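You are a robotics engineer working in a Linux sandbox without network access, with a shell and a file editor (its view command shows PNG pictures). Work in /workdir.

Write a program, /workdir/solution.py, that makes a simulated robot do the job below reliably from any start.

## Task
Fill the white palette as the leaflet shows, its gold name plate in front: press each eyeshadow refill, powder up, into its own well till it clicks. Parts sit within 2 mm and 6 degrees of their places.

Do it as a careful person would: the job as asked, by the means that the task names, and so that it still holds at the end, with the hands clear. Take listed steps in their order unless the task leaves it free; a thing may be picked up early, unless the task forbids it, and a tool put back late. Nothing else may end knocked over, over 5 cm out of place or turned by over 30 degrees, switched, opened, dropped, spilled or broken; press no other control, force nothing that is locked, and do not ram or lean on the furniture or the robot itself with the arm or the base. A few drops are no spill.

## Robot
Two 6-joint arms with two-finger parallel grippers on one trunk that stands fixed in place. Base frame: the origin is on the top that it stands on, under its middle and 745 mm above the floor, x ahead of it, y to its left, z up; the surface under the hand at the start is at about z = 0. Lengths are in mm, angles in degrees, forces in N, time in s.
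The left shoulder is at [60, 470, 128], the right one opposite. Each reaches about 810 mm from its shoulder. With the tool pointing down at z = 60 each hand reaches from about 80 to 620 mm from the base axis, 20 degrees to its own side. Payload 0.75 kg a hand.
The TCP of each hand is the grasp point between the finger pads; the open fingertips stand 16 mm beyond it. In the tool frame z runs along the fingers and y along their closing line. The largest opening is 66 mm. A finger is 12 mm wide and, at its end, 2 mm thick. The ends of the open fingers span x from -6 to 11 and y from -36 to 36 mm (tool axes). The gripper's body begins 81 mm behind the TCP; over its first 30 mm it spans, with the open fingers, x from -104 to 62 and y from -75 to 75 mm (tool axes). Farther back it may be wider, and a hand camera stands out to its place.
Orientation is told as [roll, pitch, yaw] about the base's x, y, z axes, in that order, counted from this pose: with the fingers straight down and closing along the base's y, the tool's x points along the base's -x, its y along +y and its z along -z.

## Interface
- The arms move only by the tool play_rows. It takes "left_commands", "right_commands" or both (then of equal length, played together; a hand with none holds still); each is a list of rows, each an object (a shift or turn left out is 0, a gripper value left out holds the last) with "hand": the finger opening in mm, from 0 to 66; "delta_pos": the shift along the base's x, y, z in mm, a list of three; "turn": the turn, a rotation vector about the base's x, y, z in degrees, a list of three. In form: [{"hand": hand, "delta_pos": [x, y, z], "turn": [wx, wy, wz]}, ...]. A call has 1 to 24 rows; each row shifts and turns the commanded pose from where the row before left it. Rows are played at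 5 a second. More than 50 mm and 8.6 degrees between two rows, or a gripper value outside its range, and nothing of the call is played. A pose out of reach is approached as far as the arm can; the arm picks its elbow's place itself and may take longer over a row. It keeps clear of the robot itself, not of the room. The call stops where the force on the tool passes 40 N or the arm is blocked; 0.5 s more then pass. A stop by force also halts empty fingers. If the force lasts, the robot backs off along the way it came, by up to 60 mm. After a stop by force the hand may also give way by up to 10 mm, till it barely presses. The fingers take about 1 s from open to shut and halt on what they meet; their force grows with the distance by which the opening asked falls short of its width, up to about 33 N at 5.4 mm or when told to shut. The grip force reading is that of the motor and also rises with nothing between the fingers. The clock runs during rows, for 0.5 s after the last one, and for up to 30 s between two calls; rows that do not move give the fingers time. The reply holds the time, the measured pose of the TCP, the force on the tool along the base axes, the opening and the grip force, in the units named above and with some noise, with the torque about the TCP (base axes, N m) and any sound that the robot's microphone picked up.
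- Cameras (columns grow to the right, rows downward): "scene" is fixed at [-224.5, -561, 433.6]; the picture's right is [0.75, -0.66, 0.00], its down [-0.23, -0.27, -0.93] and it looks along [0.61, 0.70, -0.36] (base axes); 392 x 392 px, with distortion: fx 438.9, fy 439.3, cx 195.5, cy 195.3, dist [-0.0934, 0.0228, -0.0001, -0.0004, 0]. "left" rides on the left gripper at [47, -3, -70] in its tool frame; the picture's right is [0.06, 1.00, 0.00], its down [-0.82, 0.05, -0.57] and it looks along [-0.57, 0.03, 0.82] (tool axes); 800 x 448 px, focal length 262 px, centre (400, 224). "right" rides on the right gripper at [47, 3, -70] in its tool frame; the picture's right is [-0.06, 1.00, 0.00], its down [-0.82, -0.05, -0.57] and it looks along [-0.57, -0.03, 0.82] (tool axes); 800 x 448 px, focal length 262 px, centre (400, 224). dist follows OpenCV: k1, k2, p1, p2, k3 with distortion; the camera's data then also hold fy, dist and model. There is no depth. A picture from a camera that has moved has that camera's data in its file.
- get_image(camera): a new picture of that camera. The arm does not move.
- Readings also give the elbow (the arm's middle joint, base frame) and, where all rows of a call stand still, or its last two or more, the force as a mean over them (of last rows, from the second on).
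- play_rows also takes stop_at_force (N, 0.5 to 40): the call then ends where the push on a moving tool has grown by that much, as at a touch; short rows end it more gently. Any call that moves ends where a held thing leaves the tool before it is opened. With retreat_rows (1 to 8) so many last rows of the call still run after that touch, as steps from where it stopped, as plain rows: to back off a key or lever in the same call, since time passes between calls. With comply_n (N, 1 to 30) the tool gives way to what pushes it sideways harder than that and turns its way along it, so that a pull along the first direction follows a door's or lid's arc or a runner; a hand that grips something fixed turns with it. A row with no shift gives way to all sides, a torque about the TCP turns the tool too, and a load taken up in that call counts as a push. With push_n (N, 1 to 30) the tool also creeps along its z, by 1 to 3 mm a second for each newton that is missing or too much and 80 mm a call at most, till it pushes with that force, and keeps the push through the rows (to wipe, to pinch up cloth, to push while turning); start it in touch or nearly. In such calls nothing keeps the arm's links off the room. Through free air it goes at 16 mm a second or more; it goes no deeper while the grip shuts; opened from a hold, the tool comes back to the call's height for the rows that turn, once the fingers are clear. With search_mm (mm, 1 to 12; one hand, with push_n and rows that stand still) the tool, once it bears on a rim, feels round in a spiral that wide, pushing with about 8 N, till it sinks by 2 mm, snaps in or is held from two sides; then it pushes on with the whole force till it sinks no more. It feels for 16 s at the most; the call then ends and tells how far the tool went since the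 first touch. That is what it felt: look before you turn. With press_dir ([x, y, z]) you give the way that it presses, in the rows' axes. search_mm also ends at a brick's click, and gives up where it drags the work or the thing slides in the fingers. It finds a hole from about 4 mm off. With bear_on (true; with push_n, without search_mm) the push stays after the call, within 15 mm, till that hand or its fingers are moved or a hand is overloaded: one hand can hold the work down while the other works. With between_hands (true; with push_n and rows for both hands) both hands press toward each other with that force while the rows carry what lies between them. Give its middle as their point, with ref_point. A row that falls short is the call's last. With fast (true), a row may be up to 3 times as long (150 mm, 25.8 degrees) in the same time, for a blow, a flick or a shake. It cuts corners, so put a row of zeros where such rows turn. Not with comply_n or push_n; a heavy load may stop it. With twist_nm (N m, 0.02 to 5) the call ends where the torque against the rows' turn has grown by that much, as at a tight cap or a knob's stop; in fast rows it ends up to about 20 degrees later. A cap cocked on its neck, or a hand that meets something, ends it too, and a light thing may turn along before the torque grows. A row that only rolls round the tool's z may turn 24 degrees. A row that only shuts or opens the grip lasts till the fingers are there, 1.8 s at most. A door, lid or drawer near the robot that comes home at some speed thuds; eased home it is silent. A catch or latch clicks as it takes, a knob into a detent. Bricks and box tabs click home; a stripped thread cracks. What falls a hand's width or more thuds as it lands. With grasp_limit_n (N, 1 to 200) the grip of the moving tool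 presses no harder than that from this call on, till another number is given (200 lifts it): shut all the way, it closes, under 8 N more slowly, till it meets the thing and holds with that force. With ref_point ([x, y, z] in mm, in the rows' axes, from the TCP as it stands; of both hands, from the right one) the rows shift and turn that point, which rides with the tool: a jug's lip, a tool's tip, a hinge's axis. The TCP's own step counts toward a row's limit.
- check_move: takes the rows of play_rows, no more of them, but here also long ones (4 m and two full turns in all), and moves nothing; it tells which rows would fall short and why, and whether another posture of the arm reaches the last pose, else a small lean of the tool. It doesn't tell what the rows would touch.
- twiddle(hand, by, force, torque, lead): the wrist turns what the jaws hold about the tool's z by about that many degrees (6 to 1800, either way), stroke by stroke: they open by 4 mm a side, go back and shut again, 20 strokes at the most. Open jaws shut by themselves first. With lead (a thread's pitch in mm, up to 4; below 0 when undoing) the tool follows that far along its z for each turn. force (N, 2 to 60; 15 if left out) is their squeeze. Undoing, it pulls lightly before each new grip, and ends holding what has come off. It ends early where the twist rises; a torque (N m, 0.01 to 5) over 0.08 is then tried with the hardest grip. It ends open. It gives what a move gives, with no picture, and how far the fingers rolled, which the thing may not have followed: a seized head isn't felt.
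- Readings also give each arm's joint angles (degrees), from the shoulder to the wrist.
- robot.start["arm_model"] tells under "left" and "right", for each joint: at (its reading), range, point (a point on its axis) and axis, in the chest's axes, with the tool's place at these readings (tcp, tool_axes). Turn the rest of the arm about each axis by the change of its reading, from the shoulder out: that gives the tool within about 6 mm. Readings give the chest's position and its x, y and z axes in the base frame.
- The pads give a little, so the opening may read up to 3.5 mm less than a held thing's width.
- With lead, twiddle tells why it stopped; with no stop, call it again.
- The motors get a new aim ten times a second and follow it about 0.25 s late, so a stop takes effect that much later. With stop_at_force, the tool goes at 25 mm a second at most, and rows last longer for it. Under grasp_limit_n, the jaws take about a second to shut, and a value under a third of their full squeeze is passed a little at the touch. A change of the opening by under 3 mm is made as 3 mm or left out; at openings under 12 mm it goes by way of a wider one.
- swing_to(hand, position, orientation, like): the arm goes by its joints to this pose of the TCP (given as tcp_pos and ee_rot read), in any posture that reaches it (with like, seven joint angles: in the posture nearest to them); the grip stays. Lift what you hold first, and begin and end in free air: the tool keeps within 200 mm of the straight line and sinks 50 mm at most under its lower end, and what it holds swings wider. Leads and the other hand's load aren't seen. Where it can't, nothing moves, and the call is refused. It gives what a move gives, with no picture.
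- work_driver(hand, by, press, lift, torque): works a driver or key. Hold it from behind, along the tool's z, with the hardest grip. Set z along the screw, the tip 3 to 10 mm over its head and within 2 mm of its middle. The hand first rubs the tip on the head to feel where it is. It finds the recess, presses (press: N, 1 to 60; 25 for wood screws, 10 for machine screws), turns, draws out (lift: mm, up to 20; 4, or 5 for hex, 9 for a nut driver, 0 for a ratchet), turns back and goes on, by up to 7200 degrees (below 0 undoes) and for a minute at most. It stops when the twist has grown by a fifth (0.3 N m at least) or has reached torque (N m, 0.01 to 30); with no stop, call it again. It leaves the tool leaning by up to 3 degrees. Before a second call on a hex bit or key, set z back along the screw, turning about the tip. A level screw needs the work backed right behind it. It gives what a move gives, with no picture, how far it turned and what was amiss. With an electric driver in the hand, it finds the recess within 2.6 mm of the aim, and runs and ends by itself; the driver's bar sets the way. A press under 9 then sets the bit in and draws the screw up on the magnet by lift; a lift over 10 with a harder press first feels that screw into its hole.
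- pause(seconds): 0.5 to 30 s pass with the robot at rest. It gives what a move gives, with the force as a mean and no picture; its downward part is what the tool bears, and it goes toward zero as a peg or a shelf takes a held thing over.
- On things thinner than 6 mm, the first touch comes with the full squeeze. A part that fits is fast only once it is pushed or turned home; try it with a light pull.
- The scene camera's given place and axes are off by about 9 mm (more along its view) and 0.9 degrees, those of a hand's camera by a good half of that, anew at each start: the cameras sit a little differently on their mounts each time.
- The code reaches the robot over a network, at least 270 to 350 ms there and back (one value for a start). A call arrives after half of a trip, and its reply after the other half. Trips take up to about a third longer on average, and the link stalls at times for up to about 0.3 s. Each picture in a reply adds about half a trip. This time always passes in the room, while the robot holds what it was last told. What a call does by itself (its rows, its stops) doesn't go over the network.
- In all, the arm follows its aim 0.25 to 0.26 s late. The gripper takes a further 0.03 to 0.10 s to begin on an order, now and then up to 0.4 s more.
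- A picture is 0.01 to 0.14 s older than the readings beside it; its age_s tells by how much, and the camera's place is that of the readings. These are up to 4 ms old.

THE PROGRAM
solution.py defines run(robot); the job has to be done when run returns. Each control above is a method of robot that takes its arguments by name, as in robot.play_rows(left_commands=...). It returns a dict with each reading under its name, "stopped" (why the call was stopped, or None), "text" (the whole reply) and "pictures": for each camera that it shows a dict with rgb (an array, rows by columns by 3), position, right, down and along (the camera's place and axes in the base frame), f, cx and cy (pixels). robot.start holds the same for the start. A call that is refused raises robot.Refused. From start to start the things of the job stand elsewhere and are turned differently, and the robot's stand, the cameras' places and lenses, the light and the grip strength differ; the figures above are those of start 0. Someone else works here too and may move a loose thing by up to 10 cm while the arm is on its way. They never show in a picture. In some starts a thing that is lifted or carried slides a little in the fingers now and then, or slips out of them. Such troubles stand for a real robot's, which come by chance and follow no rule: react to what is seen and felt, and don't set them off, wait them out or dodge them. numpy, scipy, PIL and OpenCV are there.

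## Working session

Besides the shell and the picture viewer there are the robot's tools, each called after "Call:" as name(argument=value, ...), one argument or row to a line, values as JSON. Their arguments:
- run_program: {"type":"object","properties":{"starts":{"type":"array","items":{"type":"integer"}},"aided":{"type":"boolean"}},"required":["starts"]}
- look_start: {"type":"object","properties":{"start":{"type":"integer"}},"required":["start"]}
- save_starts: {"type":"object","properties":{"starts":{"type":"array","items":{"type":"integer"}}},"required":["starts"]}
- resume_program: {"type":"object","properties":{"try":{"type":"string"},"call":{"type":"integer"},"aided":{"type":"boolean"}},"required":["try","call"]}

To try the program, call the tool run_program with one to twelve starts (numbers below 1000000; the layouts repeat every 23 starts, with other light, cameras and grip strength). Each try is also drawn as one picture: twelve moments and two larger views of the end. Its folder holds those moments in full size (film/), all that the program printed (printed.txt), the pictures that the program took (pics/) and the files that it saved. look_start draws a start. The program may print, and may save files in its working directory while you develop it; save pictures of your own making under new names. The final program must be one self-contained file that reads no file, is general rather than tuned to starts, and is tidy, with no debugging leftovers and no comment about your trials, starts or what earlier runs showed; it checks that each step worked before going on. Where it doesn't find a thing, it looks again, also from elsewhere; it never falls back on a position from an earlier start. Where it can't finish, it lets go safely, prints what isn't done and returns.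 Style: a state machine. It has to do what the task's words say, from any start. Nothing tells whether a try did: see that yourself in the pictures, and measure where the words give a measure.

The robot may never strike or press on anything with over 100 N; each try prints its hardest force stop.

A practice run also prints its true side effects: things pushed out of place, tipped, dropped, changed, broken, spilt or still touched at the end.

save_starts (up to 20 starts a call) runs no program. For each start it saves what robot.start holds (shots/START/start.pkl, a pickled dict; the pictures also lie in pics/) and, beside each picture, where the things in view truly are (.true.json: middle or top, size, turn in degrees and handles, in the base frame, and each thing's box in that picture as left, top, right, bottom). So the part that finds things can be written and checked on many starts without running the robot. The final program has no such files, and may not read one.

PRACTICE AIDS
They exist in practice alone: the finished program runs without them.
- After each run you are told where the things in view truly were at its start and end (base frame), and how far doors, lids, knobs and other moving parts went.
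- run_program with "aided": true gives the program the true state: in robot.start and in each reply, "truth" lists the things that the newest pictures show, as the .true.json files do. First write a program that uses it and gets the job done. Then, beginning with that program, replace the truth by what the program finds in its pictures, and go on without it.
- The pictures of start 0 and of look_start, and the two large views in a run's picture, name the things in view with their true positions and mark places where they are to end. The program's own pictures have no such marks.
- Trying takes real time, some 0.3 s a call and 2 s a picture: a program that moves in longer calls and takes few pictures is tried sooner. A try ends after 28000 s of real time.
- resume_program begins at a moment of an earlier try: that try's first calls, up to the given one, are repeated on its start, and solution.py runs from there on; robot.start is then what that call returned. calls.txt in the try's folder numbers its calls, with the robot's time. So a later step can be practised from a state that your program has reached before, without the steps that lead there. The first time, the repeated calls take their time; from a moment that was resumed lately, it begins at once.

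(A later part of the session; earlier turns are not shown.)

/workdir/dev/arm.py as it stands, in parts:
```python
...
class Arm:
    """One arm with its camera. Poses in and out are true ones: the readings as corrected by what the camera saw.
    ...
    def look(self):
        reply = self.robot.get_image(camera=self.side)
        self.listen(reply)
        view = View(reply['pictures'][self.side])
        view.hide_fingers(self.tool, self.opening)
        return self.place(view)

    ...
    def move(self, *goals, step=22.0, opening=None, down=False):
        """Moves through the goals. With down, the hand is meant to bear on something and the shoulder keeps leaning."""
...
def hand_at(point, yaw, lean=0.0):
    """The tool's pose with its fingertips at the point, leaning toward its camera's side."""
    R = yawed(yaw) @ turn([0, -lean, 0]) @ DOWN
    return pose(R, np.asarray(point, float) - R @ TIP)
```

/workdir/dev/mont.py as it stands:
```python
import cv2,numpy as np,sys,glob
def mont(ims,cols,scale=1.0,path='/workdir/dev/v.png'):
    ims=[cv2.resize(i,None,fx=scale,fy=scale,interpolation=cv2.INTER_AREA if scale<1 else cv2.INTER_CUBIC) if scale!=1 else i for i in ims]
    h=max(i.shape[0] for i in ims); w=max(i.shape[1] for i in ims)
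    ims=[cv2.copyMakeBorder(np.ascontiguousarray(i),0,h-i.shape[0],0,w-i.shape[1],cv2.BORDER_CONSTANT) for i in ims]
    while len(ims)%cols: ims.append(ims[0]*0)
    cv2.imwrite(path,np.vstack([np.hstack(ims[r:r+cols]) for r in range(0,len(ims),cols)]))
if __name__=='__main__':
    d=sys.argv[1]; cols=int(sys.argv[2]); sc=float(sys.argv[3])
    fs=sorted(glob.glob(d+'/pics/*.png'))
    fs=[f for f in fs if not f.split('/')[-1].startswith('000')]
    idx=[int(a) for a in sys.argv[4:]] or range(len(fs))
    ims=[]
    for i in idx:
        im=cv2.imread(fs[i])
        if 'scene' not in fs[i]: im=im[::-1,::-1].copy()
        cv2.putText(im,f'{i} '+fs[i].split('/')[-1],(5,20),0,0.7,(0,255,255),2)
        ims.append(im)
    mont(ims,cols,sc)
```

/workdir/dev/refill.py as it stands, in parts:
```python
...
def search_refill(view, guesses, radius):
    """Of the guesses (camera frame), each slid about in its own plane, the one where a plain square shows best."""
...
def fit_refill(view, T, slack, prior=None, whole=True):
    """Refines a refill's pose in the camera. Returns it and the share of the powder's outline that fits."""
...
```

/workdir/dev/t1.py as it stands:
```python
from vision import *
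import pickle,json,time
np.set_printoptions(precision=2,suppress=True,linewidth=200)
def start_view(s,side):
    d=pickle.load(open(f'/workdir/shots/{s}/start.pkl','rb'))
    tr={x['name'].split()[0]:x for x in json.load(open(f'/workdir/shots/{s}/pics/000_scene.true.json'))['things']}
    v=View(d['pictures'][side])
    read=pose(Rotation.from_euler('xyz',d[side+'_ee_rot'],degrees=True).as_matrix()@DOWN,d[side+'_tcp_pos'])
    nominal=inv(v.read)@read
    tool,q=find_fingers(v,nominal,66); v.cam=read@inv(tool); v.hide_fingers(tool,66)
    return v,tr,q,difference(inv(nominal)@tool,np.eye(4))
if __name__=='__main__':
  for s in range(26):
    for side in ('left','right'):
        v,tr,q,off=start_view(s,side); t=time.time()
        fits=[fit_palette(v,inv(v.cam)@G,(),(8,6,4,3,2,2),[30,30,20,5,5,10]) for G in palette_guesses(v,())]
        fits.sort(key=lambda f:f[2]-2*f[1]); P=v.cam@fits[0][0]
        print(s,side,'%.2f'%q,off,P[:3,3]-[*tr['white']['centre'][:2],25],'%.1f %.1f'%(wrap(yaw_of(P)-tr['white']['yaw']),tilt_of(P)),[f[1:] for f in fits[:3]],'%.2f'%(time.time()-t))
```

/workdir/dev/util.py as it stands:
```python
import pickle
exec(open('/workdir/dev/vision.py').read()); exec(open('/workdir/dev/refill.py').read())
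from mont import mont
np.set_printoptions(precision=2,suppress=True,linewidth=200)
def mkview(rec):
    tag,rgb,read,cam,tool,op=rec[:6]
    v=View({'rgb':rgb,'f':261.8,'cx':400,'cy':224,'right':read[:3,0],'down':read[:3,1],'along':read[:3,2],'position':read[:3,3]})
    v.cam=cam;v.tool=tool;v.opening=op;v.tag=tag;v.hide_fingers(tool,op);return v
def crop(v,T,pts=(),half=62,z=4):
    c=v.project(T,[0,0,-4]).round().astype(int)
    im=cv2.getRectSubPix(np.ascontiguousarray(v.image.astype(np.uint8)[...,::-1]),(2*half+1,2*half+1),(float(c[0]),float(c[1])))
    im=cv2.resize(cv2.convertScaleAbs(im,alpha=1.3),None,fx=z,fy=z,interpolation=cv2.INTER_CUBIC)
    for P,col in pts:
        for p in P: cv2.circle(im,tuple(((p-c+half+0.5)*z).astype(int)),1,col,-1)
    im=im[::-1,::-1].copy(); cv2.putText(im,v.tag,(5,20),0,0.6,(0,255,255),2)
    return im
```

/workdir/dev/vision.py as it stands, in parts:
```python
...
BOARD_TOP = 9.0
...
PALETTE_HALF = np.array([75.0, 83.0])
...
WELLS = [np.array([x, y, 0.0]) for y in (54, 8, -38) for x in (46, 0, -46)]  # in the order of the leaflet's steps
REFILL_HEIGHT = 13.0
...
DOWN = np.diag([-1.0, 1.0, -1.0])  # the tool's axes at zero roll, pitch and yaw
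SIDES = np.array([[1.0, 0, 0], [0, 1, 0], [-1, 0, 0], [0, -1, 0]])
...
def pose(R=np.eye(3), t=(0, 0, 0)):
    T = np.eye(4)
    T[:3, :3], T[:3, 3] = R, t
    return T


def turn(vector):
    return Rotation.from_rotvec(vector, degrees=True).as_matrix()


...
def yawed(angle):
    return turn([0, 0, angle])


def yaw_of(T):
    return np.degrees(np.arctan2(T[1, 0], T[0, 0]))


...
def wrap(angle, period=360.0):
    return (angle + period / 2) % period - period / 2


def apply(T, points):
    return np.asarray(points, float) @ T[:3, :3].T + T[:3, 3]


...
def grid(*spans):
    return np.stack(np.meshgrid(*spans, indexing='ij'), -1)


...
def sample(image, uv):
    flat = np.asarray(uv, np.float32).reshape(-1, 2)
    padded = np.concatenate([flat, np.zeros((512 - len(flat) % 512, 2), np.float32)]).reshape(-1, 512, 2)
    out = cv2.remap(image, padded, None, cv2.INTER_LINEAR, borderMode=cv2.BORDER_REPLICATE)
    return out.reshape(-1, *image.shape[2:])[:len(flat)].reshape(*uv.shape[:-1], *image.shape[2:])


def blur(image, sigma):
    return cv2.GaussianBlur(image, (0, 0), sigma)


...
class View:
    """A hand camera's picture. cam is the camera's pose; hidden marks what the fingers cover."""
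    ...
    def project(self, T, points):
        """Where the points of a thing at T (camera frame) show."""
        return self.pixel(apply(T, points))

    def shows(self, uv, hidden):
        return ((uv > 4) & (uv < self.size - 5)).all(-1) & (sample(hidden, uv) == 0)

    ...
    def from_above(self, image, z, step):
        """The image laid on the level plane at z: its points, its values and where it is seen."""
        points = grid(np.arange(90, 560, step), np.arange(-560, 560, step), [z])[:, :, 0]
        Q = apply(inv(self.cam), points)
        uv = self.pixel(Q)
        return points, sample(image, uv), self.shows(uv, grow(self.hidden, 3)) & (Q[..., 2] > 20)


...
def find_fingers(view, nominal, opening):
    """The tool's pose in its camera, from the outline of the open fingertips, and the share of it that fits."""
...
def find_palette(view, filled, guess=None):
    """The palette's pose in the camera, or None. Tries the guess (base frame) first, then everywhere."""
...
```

```bash
cd /workdir; tail -8 runs/018_start2/calls.txt; cd dev; python3 - <<'E'
from util import *
L=pickle.load(open('../runs/018_start2/log.pkl','rb'))
r=L[-1]; v=mkview(r); print(r[0],v.cam@v.tool, r[6]['brown'])
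import glob
f=sorted(glob.glob('../runs/018_start2/film/*'))
mont([v.image.astype(np.uint8)[::-1,::-1,::-1],cv2.imread(f[-1])],2)
E
```

```text
49 84.3 s get_image
50 86.4 s play_rows
51 88.0 s play_rows
52 89.4 s play_rows
53 90.9 s play_rows
54 92.3 s play_rows
55 93.8 s play_rows
56 95.2 s play_rows
hover brown [[ -1.    -0.     0.   253.26]
 [ -0.     1.     0.01 -90.08]
 [ -0.     0.01  -1.    64.28]
 [  0.     0.     0.     1.  ]] {'name': 'brown work board', 'centre': [250.0, -90.0, -345.0], 'size': [760.0, 320.0, 31.0], 'yaw': -90.0, 'tilt': 0, 'foot_top_z': [-361.0, -330.0]}
```

View /workdir/dev/v.png

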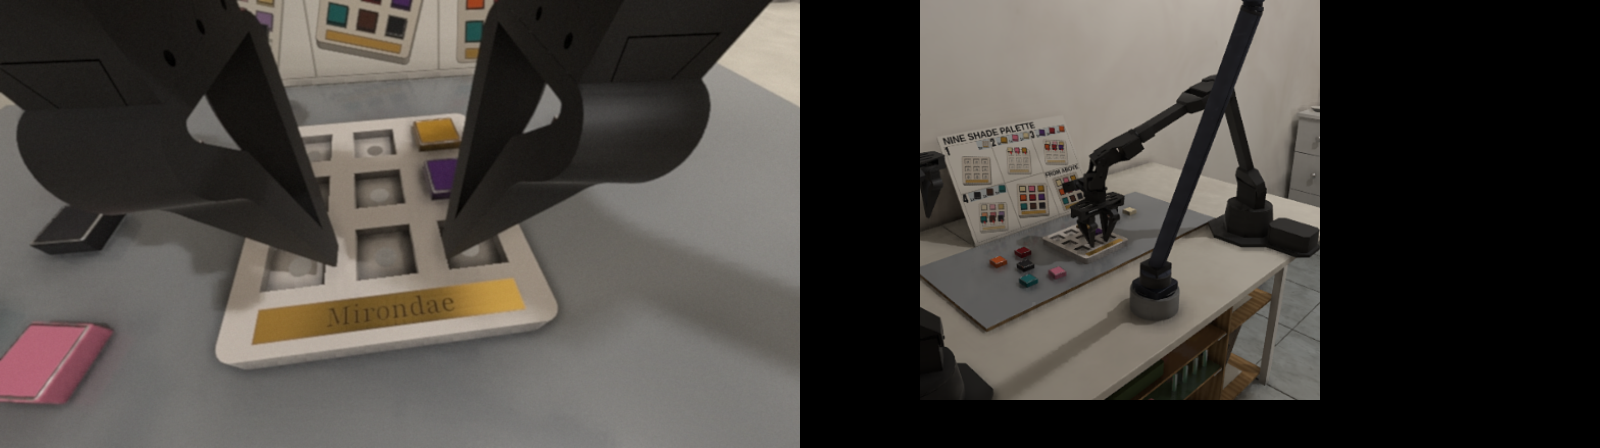

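```bash
cd /workdir/dev; cat > reach.py <<'E'
import pickle
exec(open('vision.py').read()); exec(open('refill.py').read()); exec(open('arm.py').read())
np.set_printoptions(precision=1,suppress=True,linewidth=200)
class R: start=pickle.load(open('../shots/0/start.pkl','rb'))
A=Arm(R,'right'); print(A.model.limits.T, A.model.points, A.q)
def solve(T):
    d=T[:2,3]-[60,-470]; az=np.degrees(np.arctan2(d[1],d[0])); yaw=yaw_of(T@pose(DOWN))
    return A.solve(T,np.array([az,30,50,0,100,wrap(az-yaw)]))
for lean in (0,12,24,32):
  for what,z,tilt in (('pick',16,0),('hover',90,0),('swoop',28,9),('over',65,9)):
    out=[]
    for r in range(480,760,5):
        p=np.array([60+r*.5,-470+r*.866,z]); H=hand_at([0,0,0],90,lean)
        T=pose(turn([-tilt,tilt,0]),p)@H
        q=solve(T)
        if q is not None: out.append((r,q))
    print(lean,what,out[-1][0],out[-1][1], [r for r,q in out if q[2]>30][-1])
E
python3 reach.py
cat > exp7.py <<'E'

import pickle
def run(robot):
    s=robot.start; tr={t['name']:t for t in s['truth']}; views=[]
    yp=tr['white refill palette']['centre'][1]
    arms=[Arm(robot,'right'),Arm(robot,'left')]
    for A in arms: A.tool,q=find_fingers(View(s['pictures'][A.side]),A.nominal,66)
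    for x,dy,z in ((230,170,170),(300,130,150),(370,190,160)):
        for A in (arms if yp<0 else arms[::-1]):
            A.move(hand_at([x,yp+A.sign*dy,z],0),step=35); v=A.look()
            views.append((A.side,v.image.astype(np.uint8),v.read,v.cam,A.tool,A.opening,tr))
    pickle.dump(views,open('log.pkl','wb'))
E
cd ..; cat dev/vision.py dev/refill.py dev/arm.py dev/exp7.py > solution.py
```

```text
[[-175. -104.    2. -175. -105. -175.]
 [ 175.   70.  178.  175.  126.  175.]] [[  60.2 -470.    80. ]
 [  60.2 -470.   128. ]
 [ 127.6 -353.2  402.5]
 [ 224.6 -185.1  451. ]
 [ 273.  -101.1  475.3]
 [ 272.2 -102.3  370.5]] [ 60.1  14.9  61.    0.  104.9  59.9]
0 pick 590 [ 60.2  62.3  24.5  -0.   93.2 -29.9] 585
0 hover 575 [ 60.2  57.9  18.9  -0.  103.3 -29.9] 565
0 swoop 545 [ 59.   63.6  20.6   3.2 108.1 -30.4] 535
0 over 535 [ 59.   58.2  24.2   3.2 109.9 -30.3] 530
12 pick 630 [ 58.   63.3  23.3   6.3  83.3 -32.2] 625
12 hover 615 [ 58.   58.6  18.3   6.3  92.9 -31.2] 605
12 swoop 580 [ 56.8  60.9  25.4   9.2  96.  -31.5] 575
12 over 575 [ 56.8  60.5  19.    9.3 102.7 -30.5] 565
24 pick 670 [ 56.   66.4  19.7  13.7  74.2 -35.5] 660
24 hover 655 [ 55.9  59.9  18.3  13.3  81.8 -33.8] 645
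24 swoop 620 [ 54.8  62.3  23.9  15.7  86.4 -33.3] 615
24 over 615 [ 54.7  62.   17.4  15.7  93.  -31.5] 605
32 pick 690 [ 54.7  64.1  26.8  20.   63.6 -40.3] 685
32 hover 680 [ 54.6  60.3  20.1  18.7  73.5 -36.7] 670
32 swoop 645 [ 53.6  62.4  25.4  20.5  78.6 -35.6] 640
32 over 640 [ 53.5  60.8  21.4  20.2  83.9 -33.7] 630
```

Call:
run_program(
  starts=[27,35,44,56,64,74],
  aided=true,
)

```text
start 27: the program ran to its end; ended at 14 s after 12 calls; force stops 0; side effects: none; picture: runs/019_start27/film.png
truly, at the start (base frame, mm): white refill palette middle [289.0, -16.0, 17.0], turned 172.0 degrees; cream eyeshadow refill middle [365.0, -265.0, 16.0], turned -90.0 degrees; pink eyeshadow refill middle [245.0, 115.0, 16.0], turned -90.0 degrees; gold eyeshadow refill middle [245.0, -195.0, 16.0], turned -90.0 degrees; orange eyeshadow refill middle [365.0, 185.0, 16.0], turned -90.0 degrees; red eyeshadow refill middle [365.0, 115.0, 16.0], turned -90.0 degrees; purple eyeshadow refill middle [245.0, -265.0, 16.0], turned -90.0 degrees; teal eyeshadow refill middle [251.0, 199.0, 16.0], turned -55.0 degrees; brown eyeshadow refill middle [365.0, -195.0, 16.0], turned -90.0 degrees; black eyeshadow refill middle [305.0, 150.0, 16.0], turned -90.0 degrees; grey work board middle [325.0, -40.0, 5.0], turned -90.0 degrees; palette leaflet middle [592.0, -40.0, 133.0], turned -90.0 degrees
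truly, at the end (base frame, mm): white refill palette middle [289.0, -16.0, 17.0], turned 172.0 degrees; cream eyeshadow refill middle [365.0, -265.0, 16.0], turned -90.0 degrees; pink eyeshadow refill middle [245.0, 115.0, 16.0], turned -90.0 degrees; gold eyeshadow refill middle [245.0, -195.0, 16.0], turned -90.0 degrees; orange eyeshadow refill middle [365.0, 185.0, 16.0], turned -90.0 degrees; red eyeshadow refill middle [365.0, 115.0, 16.0], turned -90.0 degrees; purple eyeshadow refill middle [245.0, -265.0, 16.0], turned -90.0 degrees; teal eyeshadow refill middle [251.0, 199.0, 16.0], turned -55.0 degrees; brown eyeshadow refill middle [365.0, -195.0, 16.0], turned -90.0 degrees; black eyeshadow refill middle [305.0, 150.0, 16.0], turned -90.0 degrees; grey work board middle [325.0, -40.0, 5.0], turned -90.0 degrees; palette leaflet middle [592.0, -40.0, 133.0], turned -90.0 degrees

start 35: the program ran to its end; ended at 14 s after 12 calls; force stops 0; side effects: none; picture: runs/019_start35/film.png
truly, at the start (base frame, mm): white refill palette middle [277.0, -56.0, 17.0], turned -2.0 degrees; cream eyeshadow refill middle [365.0, -265.0, 16.0], turned -90.0 degrees; pink eyeshadow refill middle [226.0, 105.0, 16.0], turned -173.0 degrees; gold eyeshadow refill middle [245.0, -195.0, 16.0], turned -90.0 degrees; orange eyeshadow refill middle [365.0, 185.0, 16.0], turned -90.0 degrees; red eyeshadow refill middle [365.0, 115.0, 16.0], turned -90.0 degrees; purple eyeshadow refill middle [245.0, -265.0, 16.0], turned -90.0 degrees; teal eyeshadow refill middle [245.0, 185.0, 16.0], turned -90.0 degrees; brown eyeshadow refill middle [346.0, -204.0, 16.0], turned -79.0 degrees; black eyeshadow refill middle [305.0, 150.0, 16.0],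 turned -90.0 degrees; grey work board middle [325.0, -40.0, 5.0], turned -90.0 degrees; palette leaflet middle [592.0, -40.0, 133.0], turned -90.0 degrees
truly, at the end (base frame, mm): white refill palette middle [277.0, -56.0, 17.0], turned -2.0 degrees; cream eyeshadow refill middle [365.0, -265.0, 16.0], turned -90.0 degrees; pink eyeshadow refill middle [226.0, 105.0, 16.0], turned -173.0 degrees; gold eyeshadow refill middle [245.0, -195.0, 16.0], turned -90.0 degrees; orange eyeshadow refill middle [365.0, 185.0, 16.0], turned -90.0 degrees; red eyeshadow refill middle [365.0, 115.0, 16.0], turned -90.0 degrees; purple eyeshadow refill middle [245.0, -265.0, 16.0], turned -90.0 degrees; teal eyeshadow refill middle [245.0, 185.0, 16.0], turned -90.0 degrees; brown eyeshadow refill middle [346.0, -204.0, 16.0], turned -79.0 degrees; black eyeshadow refill middle [305.0, 150.0, 16.0], turned -90.0 degrees; grey work board middle [325.0, -40.0, 5.0], turned -90.0 degrees; palette leaflet middle [592.0, -40.0, 133.0], turned -90.0 degrees

start 44: the program ran to its end; ended at 14 s after 12 calls; force stops 0; side effects: none; picture: runs/019_start44/film.png
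truly, at the start (base frame, mm): white refill palette middle [297.0, -90.0, 17.0], turned -90.0 degrees; cream eyeshadow refill middle [365.0, -315.0, 16.0], turned -90.0 degrees; pink eyeshadow refill middle [245.0, 65.0, 16.0], turned -90.0 degrees; gold eyeshadow refill middle [238.0, -229.0, 16.0], turned 167.0 degrees; orange eyeshadow refill middle [365.0, 135.0, 16.0], turned -90.0 degrees; red eyeshadow refill middle [365.0, 65.0, 16.0], turned -90.0 degrees; purple eyeshadow refill middle [245.0, -315.0, 16.0], turned -90.0 degrees; teal eyeshadow refill middle [245.0, 135.0, 16.0], turned -90.0 degrees; brown eyeshadow refill middle [381.0, -231.0, 16.0], turned -57.0 degrees; black eyeshadow refill middle [305.0, 100.0, 16.0], turned -90.0 degrees; grey work board middle [325.0, -90.0, 5.0], turned -90.0 degrees; palette leaflet middle [595.0, -89.0, 133.0], turned -90.0 degrees
truly, at the end (base frame, mm): white refill palette middle [297.0, -90.0, 17.0], turned -90.0 degrees; cream eyeshadow refill middle [365.0, -315.0, 16.0], turned -90.0 degrees; pink eyeshadow refill middle [245.0, 65.0, 16.0], turned -90.0 degrees; gold eyeshadow refill middle [238.0, -229.0, 16.0], turned 167.0 degrees; orange eyeshadow refill middle [365.0, 135.0, 16.0], turned -90.0 degrees; red eyeshadow refill middle [365.0, 65.0, 16.0], turned -90.0 degrees; purple eyeshadow refill middle [245.0, -315.0, 16.0], turned -90.0 degrees; teal eyeshadow refill middle [245.0, 135.0, 16.0], turned -90.0 degrees; brown eyeshadow refill middle [381.0, -231.0, 16.0], turned -57.0 degrees; black eyeshadow refill middle [305.0, 100.0, 16.0], turned -90.0 degrees; grey work board middle [325.0, -90.0, 5.0], turned -90.0 degrees; palette leaflet middle [595.0, -89.0, 133.0], turned -90.0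 degrees

start 56: the program ran to its end; ended at 14 s after 12 calls; force stops 0; side effects: none; picture: runs/019_start56/film.png
truly, at the start (base frame, mm): white refill palette middle [296.0, 125.0, 17.0], turned 76.0 degrees; cream eyeshadow refill middle [368.0, -95.0, 16.0], turned -149.0 degrees; pink eyeshadow refill middle [245.0, 265.0, 16.0], turned -90.0 degrees; gold eyeshadow refill middle [245.0, -45.0, 16.0], turned -90.0 degrees; orange eyeshadow refill middle [365.0, 335.0, 16.0], turned -90.0 degrees; red eyeshadow refill middle [353.0, 264.0, 16.0], turned 92.0 degrees; purple eyeshadow refill middle [245.0, -115.0, 16.0], turned -90.0 degrees; teal eyeshadow refill middle [245.0, 335.0, 16.0], turned -90.0 degrees; brown eyeshadow refill middle [365.0, -45.0, 16.0], turned -90.0 degrees; black eyeshadow refill middle [305.0, 300.0, 16.0], turned -90.0 degrees; grey work board middle [325.0, 110.0, 5.0], turned -90.0 degrees; palette leaflet middle [592.0, 110.0, 133.0], turned -90.0 degrees
truly, at the end (base frame, mm): white refill palette middle [296.0, 125.0, 17.0], turned 76.0 degrees; cream eyeshadow refill middle [368.0, -95.0, 16.0], turned -149.0 degrees; pink eyeshadow refill middle [245.0, 265.0, 16.0], turned -90.0 degrees; gold eyeshadow refill middle [245.0, -45.0, 16.0], turned -90.0 degrees; orange eyeshadow refill middle [365.0, 335.0, 16.0], turned -90.0 degrees; red eyeshadow refill middle [353.0, 264.0, 16.0], turned 92.0 degrees; purple eyeshadow refill middle [245.0, -115.0, 16.0], turned -90.0 degrees; teal eyeshadow refill middle [245.0, 335.0, 16.0], turned -90.0 degrees; brown eyeshadow refill middle [365.0, -45.0, 16.0], turned -90.0 degrees; black eyeshadow refill middle [305.0, 300.0, 16.0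], turned -90.0 degrees; grey work board middle [325.0, 110.0, 5.0], turned -90.0 degrees; palette leaflet middle [592.0, 110.0, 133.0], turned -90.0 degrees

start 64: the program ran to its end; ended at 14 s after 12 calls; force stops 0; side effects: none; picture: runs/019_start64/film.png
truly, at the start (base frame, mm): white refill palette middle [277.0, 15.0, 17.0], turned 71.0 degrees; cream eyeshadow refill middle [365.0, -215.0, 16.0], turned -90.0 degrees; pink eyeshadow refill middle [245.0, 165.0, 16.0], turned -90.0 degrees; gold eyeshadow refill middle [245.0, -145.0, 16.0], turned -90.0 degrees; orange eyeshadow refill middle [365.0, 235.0, 16.0], turned -90.0 degrees; red eyeshadow refill middle [365.0, 165.0, 16.0], turned -90.0 degrees; purple eyeshadow refill middle [261.0, -225.0, 16.0], turned 134.0 degrees; teal eyeshadow refill middle [255.0, 229.0, 16.0], turned -30.0 degrees; brown eyeshadow refill middle [365.0, -145.0, 16.0], turned -90.0 degrees; black eyeshadow refill middle [305.0, 200.0, 16.0], turned -90.0 degrees; grey work board middle [325.0, 10.0, 5.0], turned -90.0 degrees; palette leaflet middle [592.0, 10.0, 133.0], turned -90.0 degrees
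truly, at the end (base frame, mm): white refill palette middle [277.0, 15.0, 17.0], turned 71.0 degrees; cream eyeshadow refill middle [365.0, -215.0, 16.0], turned -90.0 degrees; pink eyeshadow refill middle [245.0, 165.0, 16.0], turned -90.0 degrees; gold eyeshadow refill middle [245.0, -145.0, 16.0], turned -90.0 degrees; orange eyeshadow refill middle [365.0, 235.0, 16.0], turned -90.0 degrees; red eyeshadow refill middle [365.0, 165.0, 16.0], turned -90.0 degrees; purple eyeshadow refill middle [261.0, -225.0, 16.0], turned 134.0 degrees; teal eyeshadow refill middle [255.0, 229.0, 16.0], turned -30.0 degrees; brown eyeshadow refill middle [365.0, -145.0, 16.0], turned -90.0 degrees; black eyeshadow refill middle [305.0, 200.0, 16.0], turned -90.0 degrees; grey work board middle [325.0, 10.0, 5.0], turned -90.0 degrees; palette leaflet middle [592.0, 10.0, 133.0], turned -90.0 degrees

start 74: the program ran to its end; ended at 14 s after 12 calls; force stops 0; side effects: none; picture: runs/019_start74/film.png
truly, at the start (base frame, mm): white refill palette middle [297.0, -40.0, 17.0], turned -90.0 degrees; cream eyeshadow refill middle [380.0, -259.0, 16.0], turned 161.0 degrees; pink eyeshadow refill middle [245.0, 115.0, 16.0], turned -90.0 degrees; gold eyeshadow refill middle [253.0, -191.0, 16.0], turned -60.0 degrees; orange eyeshadow refill middle [365.0, 185.0, 16.0], turned -90.0 degrees; red eyeshadow refill middle [365.0, 115.0, 16.0], turned -90.0 degrees; purple eyeshadow refill middle [245.0, -265.0, 16.0], turned -90.0 degrees; teal eyeshadow refill middle [245.0, 185.0, 16.0], turned -90.0 degrees; brown eyeshadow refill middle [365.0, -195.0, 16.0], turned -90.0 degrees; black eyeshadow refill middle [305.0, 150.0, 16.0], turned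 -90.0 degrees; grey work board middle [325.0, -40.0, 5.0], turned -90.0 degrees; palette leaflet middle [592.0, -40.0, 133.0], turned -90.0 degrees
truly, at the end (base frame, mm): white refill palette middle [297.0, -40.0, 17.0], turned -90.0 degrees; cream eyeshadow refill middle [380.0, -259.0, 16.0], turned 161.0 degrees; pink eyeshadow refill middle [245.0, 115.0, 16.0], turned -90.0 degrees; gold eyeshadow refill middle [253.0, -191.0, 16.0], turned -60.0 degrees; orange eyeshadow refill middle [365.0, 185.0, 16.0], turned -90.0 degrees; red eyeshadow refill middle [365.0, 115.0, 16.0], turned -90.0 degrees; purple eyeshadow refill middle [245.0, -265.0, 16.0], turned -90.0 degrees; teal eyeshadow refill middle [245.0, 185.0, 16.0], turned -90.0 degrees; brown eyeshadow refill middle [365.0, -195.0, 16.0], turned -90.0 degrees; black eyeshadow refill middle [305.0, 150.0, 16.0], turned -90.0 degrees; grey work board middle [325.0, -40.0, 5.0], turned -90.0 degrees; palette leaflet middle [592.0, -40.0, 133.0], turned -90.0 degrees
```

```bash
cd /workdir/dev; python3 - <<'E'
from util import *
ims=[]
for s,ks in ((27,(0,2,4)),(56,(1,3,5))):
    L=pickle.load(open(f'../runs/019_start{s}/log.pkl','rb'))
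    ims+=[L[k][1][::-1,::-1,::-1] for k in ks]
mont([ims[i] for i in (0,3,1,4,2,5)],2)
E
```

```text
(no output)
```

View /workdir/dev/v.png

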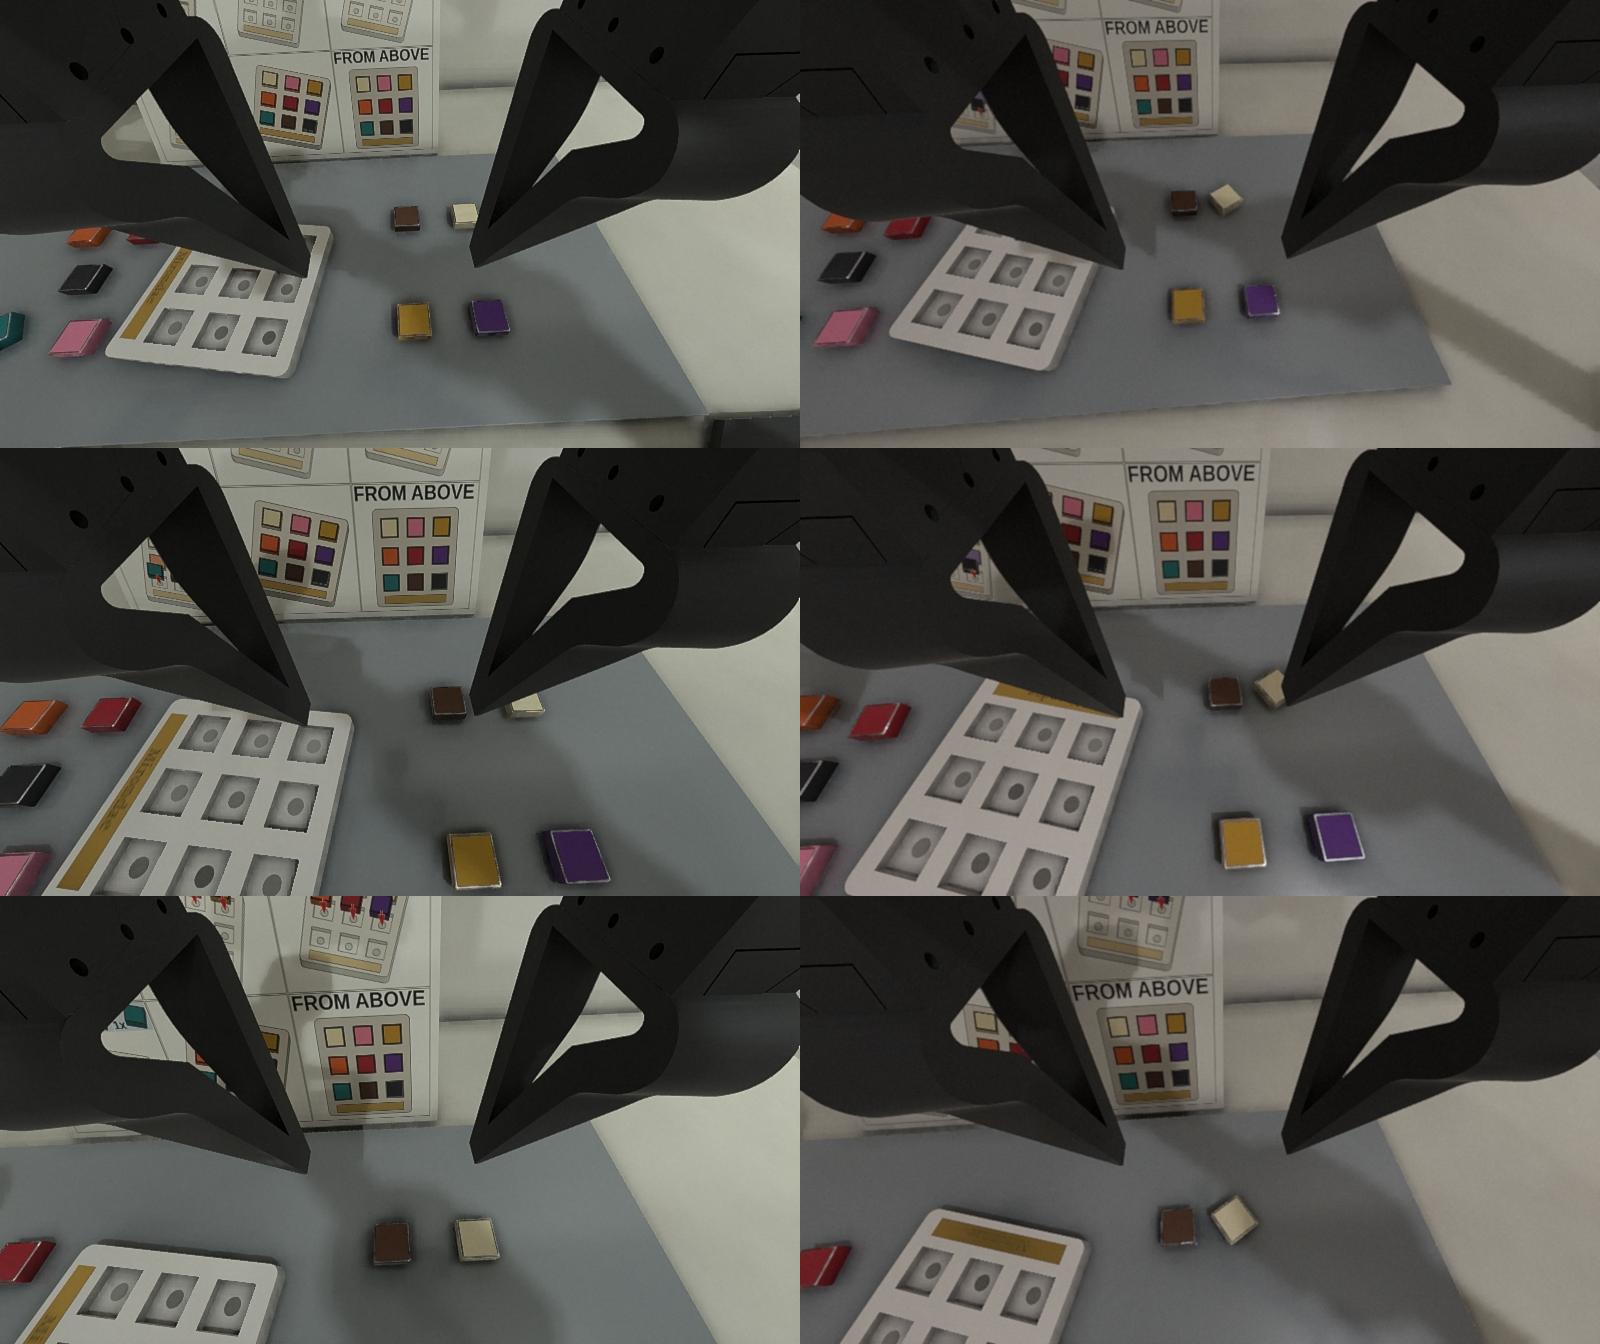

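```bash
cd /workdir/dev; cat > leaflet.py <<'E'


# ---------------------------------------------------------------- colours and the leaflet

def shade(colour, ground):
    """A colour against the neutral ground beside it: two hues and, counting less, the brightness."""
    r, g, b = np.moveaxis(np.log((colour + 8) / (ground + 8)), -1, 0)
    return np.stack([r - g, 0.7 * (g - b), 0.17 * (r + g + b)], -1)


def printed_squares(view):
    """The middles of the small, solid patches that are darker than what is around them."""
    dark = blur(view.image.min(2), 0.6)
    ink = dark < 0.7 * cv2.morphologyEx(dark, cv2.MORPH_CLOSE, np.ones((31, 31), np.uint8))
    ink = cv2.morphologyEx(ink.astype(np.uint8), cv2.MORPH_OPEN, np.ones((5, 5), np.uint8))
    _, _, stats, middles = cv2.connectedComponentsWithStats(ink, connectivity=4)
    width, height, area = stats[:, 2:].T
    return middles[(area > 50) & (area < 1000) & (area > 0.45 * np.maximum(width, height) ** 2)]


def read_leaflet(view):
    """The shade for each well, from the leaflet's picture of the full palette, or None."""
    wells = np.array(WELLS)[:, :2]
    patch = grid(*[np.arange(-6, 6.1, 3)] * 2).reshape(-1, 2)
    between = grid((-23, 23), (31, -15)).reshape(-1, 1, 2) + patch / 3
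    plate = grid(np.arange(-50, 51, 5), (-71, -68)).reshape(1, -1, 2)
    squares = printed_squares(view)
    best, clearest = None, 0.15
    for middle in squares:
        for x, y in itertools.permutations(sorted(squares - middle, key=norm)[1:7], 2):
            if x[0] * y[1] - x[1] * y[0] > -0.8 * norm(x) * norm(y) or not 0.6 < norm(x) / norm(y) < 1.7:
                continue
            gaps = norm((middle + (wells - wells[4]) / 46 @ [x, y])[:, None] - squares, axis=2)
            hit = gaps.min(1) < 0.25 * norm(x)
            if hit.sum() < 7:
                continue
            H = cv2.findHomography(wells[hit], squares[gaps.argmin(1)[hit]])[0]
            uv = [cv2.perspectiveTransform(points, H) for points in (wells[:, None] + patch, between, plate)]
            if not all(view.shows(points, view.hidden).all() for points in uv):
                continue
            colours, paper, gold = (np.median(sample(view.image, points), 1) for points in uv)
            shades = shade(colours, paper.mean(0))
            apart = np.sort(norm(shades[:, None] - shades, axis=2), 1)[:, 1].min()
            if is_gold(shade(gold[0], paper.mean(0))) and apart > clearest:
                best, clearest = shades, apart
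    return best


def is_gold(tint):
    return tint[1] > 0.2 and 0 < tint[0] < tint[1]
E
cat > find.py <<'E'


@dataclass
class Sighting:
    pose: np.ndarray
    shade: np.ndarray
    quality: float


def powder_colour(view, T):
    return np.median(sample(view.image, view.project(T, grid(*[np.arange(-9, 9.1, 3)] * 2, [0]).reshape(-1, 3))), 0)


def find_refills(view, palette, step=2.0):
    """The refills that lie in plain view, on the board or on the palette."""
    points, flat, seen = view.from_above(view.image, BOARD_TOP + REFILL_HEIGHT, step)
    seen &= norm(points - view.cam[:3, 3], axis=2) < 420
    bare = seen & ~on_palette(palette, points, 8)
    if bare.sum() < 500:
        return []
    flat = np.where(seen[..., None], flat, np.median(flat[bare], 0))
    tints = shade(flat, cv2.medianBlur(flat.astype(np.uint8), 45).astype(np.float32))
    contrast = cv2.erode(norm(blur(tints, 1.0), axis=2), np.ones((7, 7), np.uint8))
    contrast = blur(contrast, 1.5)
    peaks = (contrast == maximum_filter(contrast, 13)) & (contrast > 0.08)
    found = []
    for point in points[peaks][np.argsort(-contrast[peaks])[:16]]:
        spot = pose(t=point)
        score, T = search_refill(view, [inv(view.cam) @ spot @ pose(yawed(a)) for a in range(0, 90, 10)], 9)
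        T, share = fit_refill(view, T, [5, 5, 2, 0.3, 0.3, 8])
        near = np.argsort(norm(points[bare] - point, axis=1))[:2500]
        whole = view.shows(view.project(T, 15 * (SIDES + np.roll(SIDES, 1, 0))), view.hidden).all()
        found.append((Sighting(view.cam @ T, shade(powder_colour(view, T), np.median(flat[bare][near], 0)), score * share),score,share,whole,contrast[tuple(np.argwhere((points==point).all(2))[0])]))
    return found


def on_palette(palette, points, margin=0.0):
    return (abs(apply(inv(palette), points)[..., :2]) < PALETTE_HALF + margin).all(-1)
E
sed -i 's/np.arange(90, 560, step)/np.arange(120, 500, step)/' vision.py
cat > t4.py <<'E'
from util import *
exec(open('leaflet.py').read()); exec(open('find.py').read())
import time,json
import t1
names='gold pink cream purple red orange black brown teal'.split()
S=[]
for s in (27,35,44,56,64,74):
    for r in pickle.load(open(f'../runs/019_start{s}/log.pkl','rb')):
        v=mkview(r); t=time.time(); sh=read_leaflet(v); print(s,r[0],sh is not None,'%.2f'%(time.time()-t),end=' | ')
        if sh is not None: S.append(sh)
    print()
for s in range(26):
    for side in ('left','right'):
        v=t1.start_view(s,side)[0]; sh=read_leaflet(v); print(int(sh is not None),end='')
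        if sh is not None: S.append(sh)
    print(' ',end='')
S=np.array(S); print(); m=np.median(S,0)
for k,n in enumerate(names): print(n,m[k],S[:,k].std(0),norm(S[:,k]-m[k],axis=1).max().round(2))
print(norm(m[:,None]-m,axis=2))
np.save('leaf.npy',S)
E
python3 t4.py
```

```text
Traceback (most recent call last):
  File "/workdir/dev/t4.py", line 9, in <module>
    v=mkview(r); t=time.time(); sh=read_leaflet(v); print(s,r[0],sh is not None,'%.2f'%(time.time()-t),end=' | ')
                                   ~~~~~~~~~~~~^^^
  File "<string>", line 38, in read_leaflet
cv2.error: OpenCV(4.12.0) /io/opencv/modules/core/src/matmul.dispatch.cpp:551: error: (-215:Assertion failed) depth == CV_32F || depth == CV_64F in function 'perspectiveTransform'
```

```bash
cd /workdir/dev; sed -i 's/np.arange(-50, 51, 5), (-71, -68)/np.arange(-50, 51, 5.0), (-71, -68)/' leaflet.py; python3 t4.py
```

```text
27 right True 0.03 | 27 left False 0.02 | 27 right True 0.04 | 27 left False 0.03 | 27 right True 0.04 | 27 left False 0.03 | 
35 right True 0.04 | 35 left True 0.02 | 35 right False 0.03 | 35 left True 0.03 | 35 right False 0.03 | 35 left False 0.03 | 
44 right True 0.04 | 44 left False 0.03 | 44 right True 0.02 | 44 left False 0.02 | 44 right True 0.02 | 44 left False 0.02 | 
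56 left False 0.02 | 56 right True 0.03 | 56 left False 0.03 | 56 right True 0.03 | 56 left False 0.02 | 56 right True 0.02 | 
64 left False 0.02 | 64 right True 0.03 | 64 left False 0.02 | 64 right True 0.03 | 64 left False 0.02 | 64 right True 0.02 | 
74 right True 0.03 | 74 left True 0.03 | 74 right True 0.03 | 74 left True 0.03 | 74 right True 0.02 | 74 left False 0.02 | 
01 01 01 01 01 01 00 01 01 11 01 11 00 11 01 01 01 01 01 10 00 00 00 11 01 00 
gold [ 0.25  0.59 -0.27] [0.01 0.01 0.02] 0.07
pink [ 0.52 -0.15 -0.11] [0.01 0.01 0.03] 0.08
cream [0.04 0.11 0.  ] [0.01 0.01 0.03] 0.1
purple [ 0.38 -0.53 -0.38] [0.01 0.01 0.03] 0.16
red [ 1.03 -0.11 -0.46] [0.01 0.01 0.03] 0.1
orange [ 0.72  0.36 -0.33] [0.01 0.02 0.03] 0.11
black [-0.03 -0.07 -0.65] [0.02 0.01 0.04] 0.15
brown [ 0.3   0.05 -0.55] [0.01 0.01 0.04] 0.13
teal [-0.85 -0.05 -0.41] [0.02 0.01 0.04] 0.13
[[0.   0.81 0.6  1.13 1.06 0.52 0.81 0.6  1.27]
 [0.81 0.   0.56 0.49 0.62 0.59 0.78 0.54 1.41]
 [0.6  0.56 0.   0.82 1.12 0.8  0.68 0.61 0.98]
 [1.13 0.49 0.82 0.   0.78 0.95 0.67 0.61 1.32]
 [1.06 0.62 1.12 0.78 0.   0.58 1.07 0.75 1.87]
 [0.52 0.59 0.8  0.95 0.58 0.   0.92 0.57 1.62]
 [0.81 0.78 0.68 0.67 1.07 0.92 0.   0.36 0.85]
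 [0.6  0.54 0.61 0.61 0.75 0.57 0.36 0.   1.15]
 [1.27 1.41 0.98 1.32 1.87 1.62 0.85 1.15 0.  ]]
```

```bash
cd /workdir/dev; cat > t5.py <<'E'
from util import *
exec(open('leaflet.py').read()); exec(open('find.py').read())
import time,json
names='gold pink cream purple red orange black brown teal'.split()
leaf=np.median(np.load('leaf.npy'),0)
G={n:[] for n in names}; F=[]; missed=0
for s in (27,35,44,56,64,74):
    for r in pickle.load(open(f'../runs/019_start{s}/log.pkl','rb')):
        v=mkview(r); tr=r[6]; t=tr['white refill palette']; TP=pose(yawed(t['yaw']),[*t['centre'][:2],25])
        T=find_palette(v,(),TP)
        if T is not None and abs(wrap(yaw_of(v.cam@T)-t['yaw']))<10: v.cam=TP@inv(T)
        else: print('nopal',end=' ')
        t0=time.time(); fs=find_refills(v,TP); dt=time.time()-t0; got=set()
        for f,score,share,whole,con in fs:
            d={n:norm(f.pose[:2,3]-tr[n+' eyeshadow refill']['centre'][:2]) for n in names}; n=min(d,key=d.get)
            dist=norm(f.pose[:3,3]-v.cam[:3,3])
            if d[n]<14:
                G[n].append([*f.shade,score,share,whole,con,d[n],wrap(yaw_of(f.pose)-tr[n+' eyeshadow refill']['yaw'],90),f.pose[2,3],dist]); got.add(n)
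            else: F.append([*f.pose[:3,3],*f.shade,score,share,whole,con,on_palette(TP,f.pose[:3,3],8),norm(f.shade-leaf,axis=1).min()])
        vis=[n for n in names if v.shows(v.project(inv(v.cam)@pose(yawed(tr[n+' eyeshadow refill']['yaw']),[*tr[n+' eyeshadow refill']['centre'][:2],22]),15*(SIDES+np.roll(SIDES,1,0))),v.hidden).all() and norm(v.cam[:3,3]-tr[n+' eyeshadow refill']['centre'])<400]
        print(s,r[0],len(fs),'missed',set(vis)-got,'%.1f'%dt)
for k,n in enumerate(names):
    g=np.array(G[n]); g=g[g[:,5]>0]; print(n,len(g),'shade',np.median(g[:,:3],0),g[:,:3].std(0),'leaf',leaf[k],'score',np.percentile(g[:,3],[0,10,50]),'share',np.percentile(g[:,4],[0,10,50]),'con',g[:,6].min().round(2),'err',np.percentile(g[:,7],[50,90,100]),np.percentile(abs(g[:,8]),[50,90,100]))
F=np.array(F); F=F[F[:,8]>0]; print(len(F)); print(F[np.argsort(-F[:,6]*F[:,7])][:14]); F=F[F[:,10]==0]; print(F[np.argsort(-F[:,6]*F[:,7])][:8])
pickle.dump(G,open('G.pkl','wb'))
E
python3 t5.py
```

```text
27 right 16 missed set() 1.3
27 left 15 missed set() 0.9
27 right 15 missed set() 0.9
27 left 15 missed set() 1.0
27 right 11 missed set() 0.7
27 left 10 missed set() 0.6
35 right 13 missed set() 0.8
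35 left 12 missed set() 0.8
35 right 10 missed set() 0.6
35 left 16 missed set() 1.2
35 right 9 missed set() 0.6
35 left 13 missed set() 0.8
44 right 15 missed set() 0.9
44 left 16 missed set() 1.0
44 right 6 missed set() 0.5
44 left 15 missed set() 0.9
44 right 11 missed set() 0.7
44 left 13 missed set() 0.8
56 left 13 missed set() 0.8
56 right 16 missed set() 1.0
56 left 15 missed set() 0.9
56 right 16 missed set() 1.0
56 left 15 missed set() 0.9
56 right 15 missed set() 0.9
64 left 13 missed set() 0.8
64 right 14 missed set() 0.9
64 left 16 missed set() 1.0
64 right 13 missed set() 0.8
64 left 11 missed set() 0.7
64 right 9 missed set() 0.6
74 right 16 missed set() 1.0
74 left 16 missed set() 1.1
74 right 9 missed set() 0.6
74 left 13 missed set() 0.9
74 right 9 missed set() 0.9
74 left 12 missed set() 1.0
gold 10 shade [ 0.27  0.62 -0.08] [0.03 0.07 0.06] leaf [ 0.25  0.59 -0.27] score [0.3  0.57 0.76] share [0.57 0.77 0.98] con 0.44 err [ 1.23  6.9  11.52] [0.4  0.73 0.75]
pink 8 shade [ 0.5  -0.1   0.09] [0.01 0.   0.01] leaf [ 0.52 -0.15 -0.11] score [0.77 0.78 0.9 ] share [0.65 0.68 0.91] con 0.46 err [0.74 1.18 1.23] [0.5  1.46 1.62]
cream 11 shade [0.08 0.12 0.19] [0.01 0.01 0.04] leaf [0.04 0.11 0.  ] score [0.91 1.   1.14] share [0.91 0.95 1.  ] con 0.16 err [1.49 3.29 6.25] [0.29 0.35 0.78]
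purple 10 shade [ 0.45 -0.48 -0.23] [0.01 0.01 0.04] leaf [ 0.38 -0.53 -0.38] score [0.5  0.68 0.9 ] share [0.93 0.96 1.  ] con 0.52 err [1.15 2.81 3.41] [0.22 0.67 0.84]
red 19 shade [ 1.08 -0.08 -0.27] [0.02 0.   0.02] leaf [ 1.03 -0.11 -0.46] score [0.56 0.67 0.84] share [0.69 0.82 0.95] con 0.91 err [0.58 2.28 5.41] [0.47 1.3  1.36]
orange 13 shade [ 0.68  0.43 -0.13] [0.02 0.01 0.01] leaf [ 0.72  0.36 -0.33] score [0.55 0.6  0.74] share [0.6  0.66 0.95] con 0.69 err [1.42 2.8  3.84] [0.83 1.59 3.3 ]
black 13 shade [ 0.02 -0.01 -0.44] [0.01 0.01 0.02] leaf [-0.03 -0.07 -0.65] score [0.39 0.67 1.  ] share [0.39 0.95 0.99] con 0.19 err [ 0.59  1.4  13.91] [0.38 1.04 7.24]
brown 18 shade [ 0.35  0.15 -0.34] [0.01 0.01 0.04] leaf [ 0.3   0.05 -0.55] score [0.25 0.64 0.88] share [0.4  0.68 0.98] con 0.36 err [1.06 2.54 3.32] [ 0.36  1.45 19.7 ]
teal 8 shade [-0.81 -0.01 -0.19] [0.01 0.   0.01] leaf [-0.85 -0.05 -0.41] score [0.46 0.49 0.59] share [0.95 0.96 0.99] con 0.6 err [0.43 1.22 1.73] [0.21 0.97 1.  ]
151
[[ 231.05  -87.56   28.21    0.03    0.02    0.14    0.66    0.84    1.      0.11    1.      0.16]
 [ 257.04  -46.51   24.17    0.05    0.03    0.1     0.78    0.68    1.      0.09    1.      0.12]
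 [ 252.02   22.6    19.84    0.02    0.04    0.11    0.68    0.74    1.      0.11    1.      0.13]
 [ 323.18  -65.56   24.48    0.03    0.02    0.29    0.87    0.51    1.      0.19    1.      0.29]
 [ 333.32  -55.5    28.74    0.24    0.47   -0.17    0.59    0.75    1.      0.19    1.      0.16]
 [ 334.31  112.22   23.82    0.03    0.      0.09    0.65    0.65    1.      0.11    1.      0.14]
 [ 259.7   -91.92   22.53    0.04    0.03    0.11    0.69    0.57    1.      0.09    1.      0.14]
 [ 351.72 -148.39   18.27    0.03    0.01    0.34    0.67    0.57    1.      0.11    1.      0.34]
 [ 261.97   20.72   22.79    0.05    0.03    0.2     0.61    0.57    1.      0.09    1.      0.21]
 [ 228.63 -128.29   21.82    0.21    0.3    -0.11    0.45    0.76    1.      0.19    1.      0.29]
 [ 352.19   22.2    25.84    0.05    0.03    0.22    0.62    0.54    1.      0.1     1.      0.23]
 [ 319.6    54.42   27.6     0.05    0.03    0.16    0.58    0.56    1.      0.08    1.      0.17]
 [ 352.71    1.35   27.88    0.23    0.43   -0.21    0.44    0.68    1.      0.18    1.      0.17]
 [ 380.11  172.93   20.26    0.05    0.03    0.23    0.57    0.51    1.      0.19    1.      0.23]]
[[ 495.98  -32.11   20.23    0.03    0.03    0.15    0.59    0.46    1.      0.1     0.      0.16]
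 [ 472.39 -231.98   23.21   -0.      0.     -0.13    0.33    0.65    1.      0.12    0.      0.17]
 [ 490.59 -233.7    25.47    0.04    0.04    0.13    0.39    0.51    1.      0.09    0.      0.14]
 [ 505.58    6.01   23.14    0.03    0.02    0.22    0.53    0.38    1.      0.09    0.      0.23]
 [ 491.85  109.09   21.27    0.06    0.02    0.14    0.34    0.53    1.      0.08    0.      0.16]
 [ 485.19  260.33   24.11    0.02    0.01    0.13    0.32    0.56    1.      0.08    0.      0.16]
 [ 503.05   61.27   23.32    0.03    0.03    0.2     0.39    0.41    1.      0.09    0.      0.21]
 [ 499.16   44.58   18.93    0.05    0.04    0.11    0.42    0.39    1.      0.08    0.      0.13]]
```

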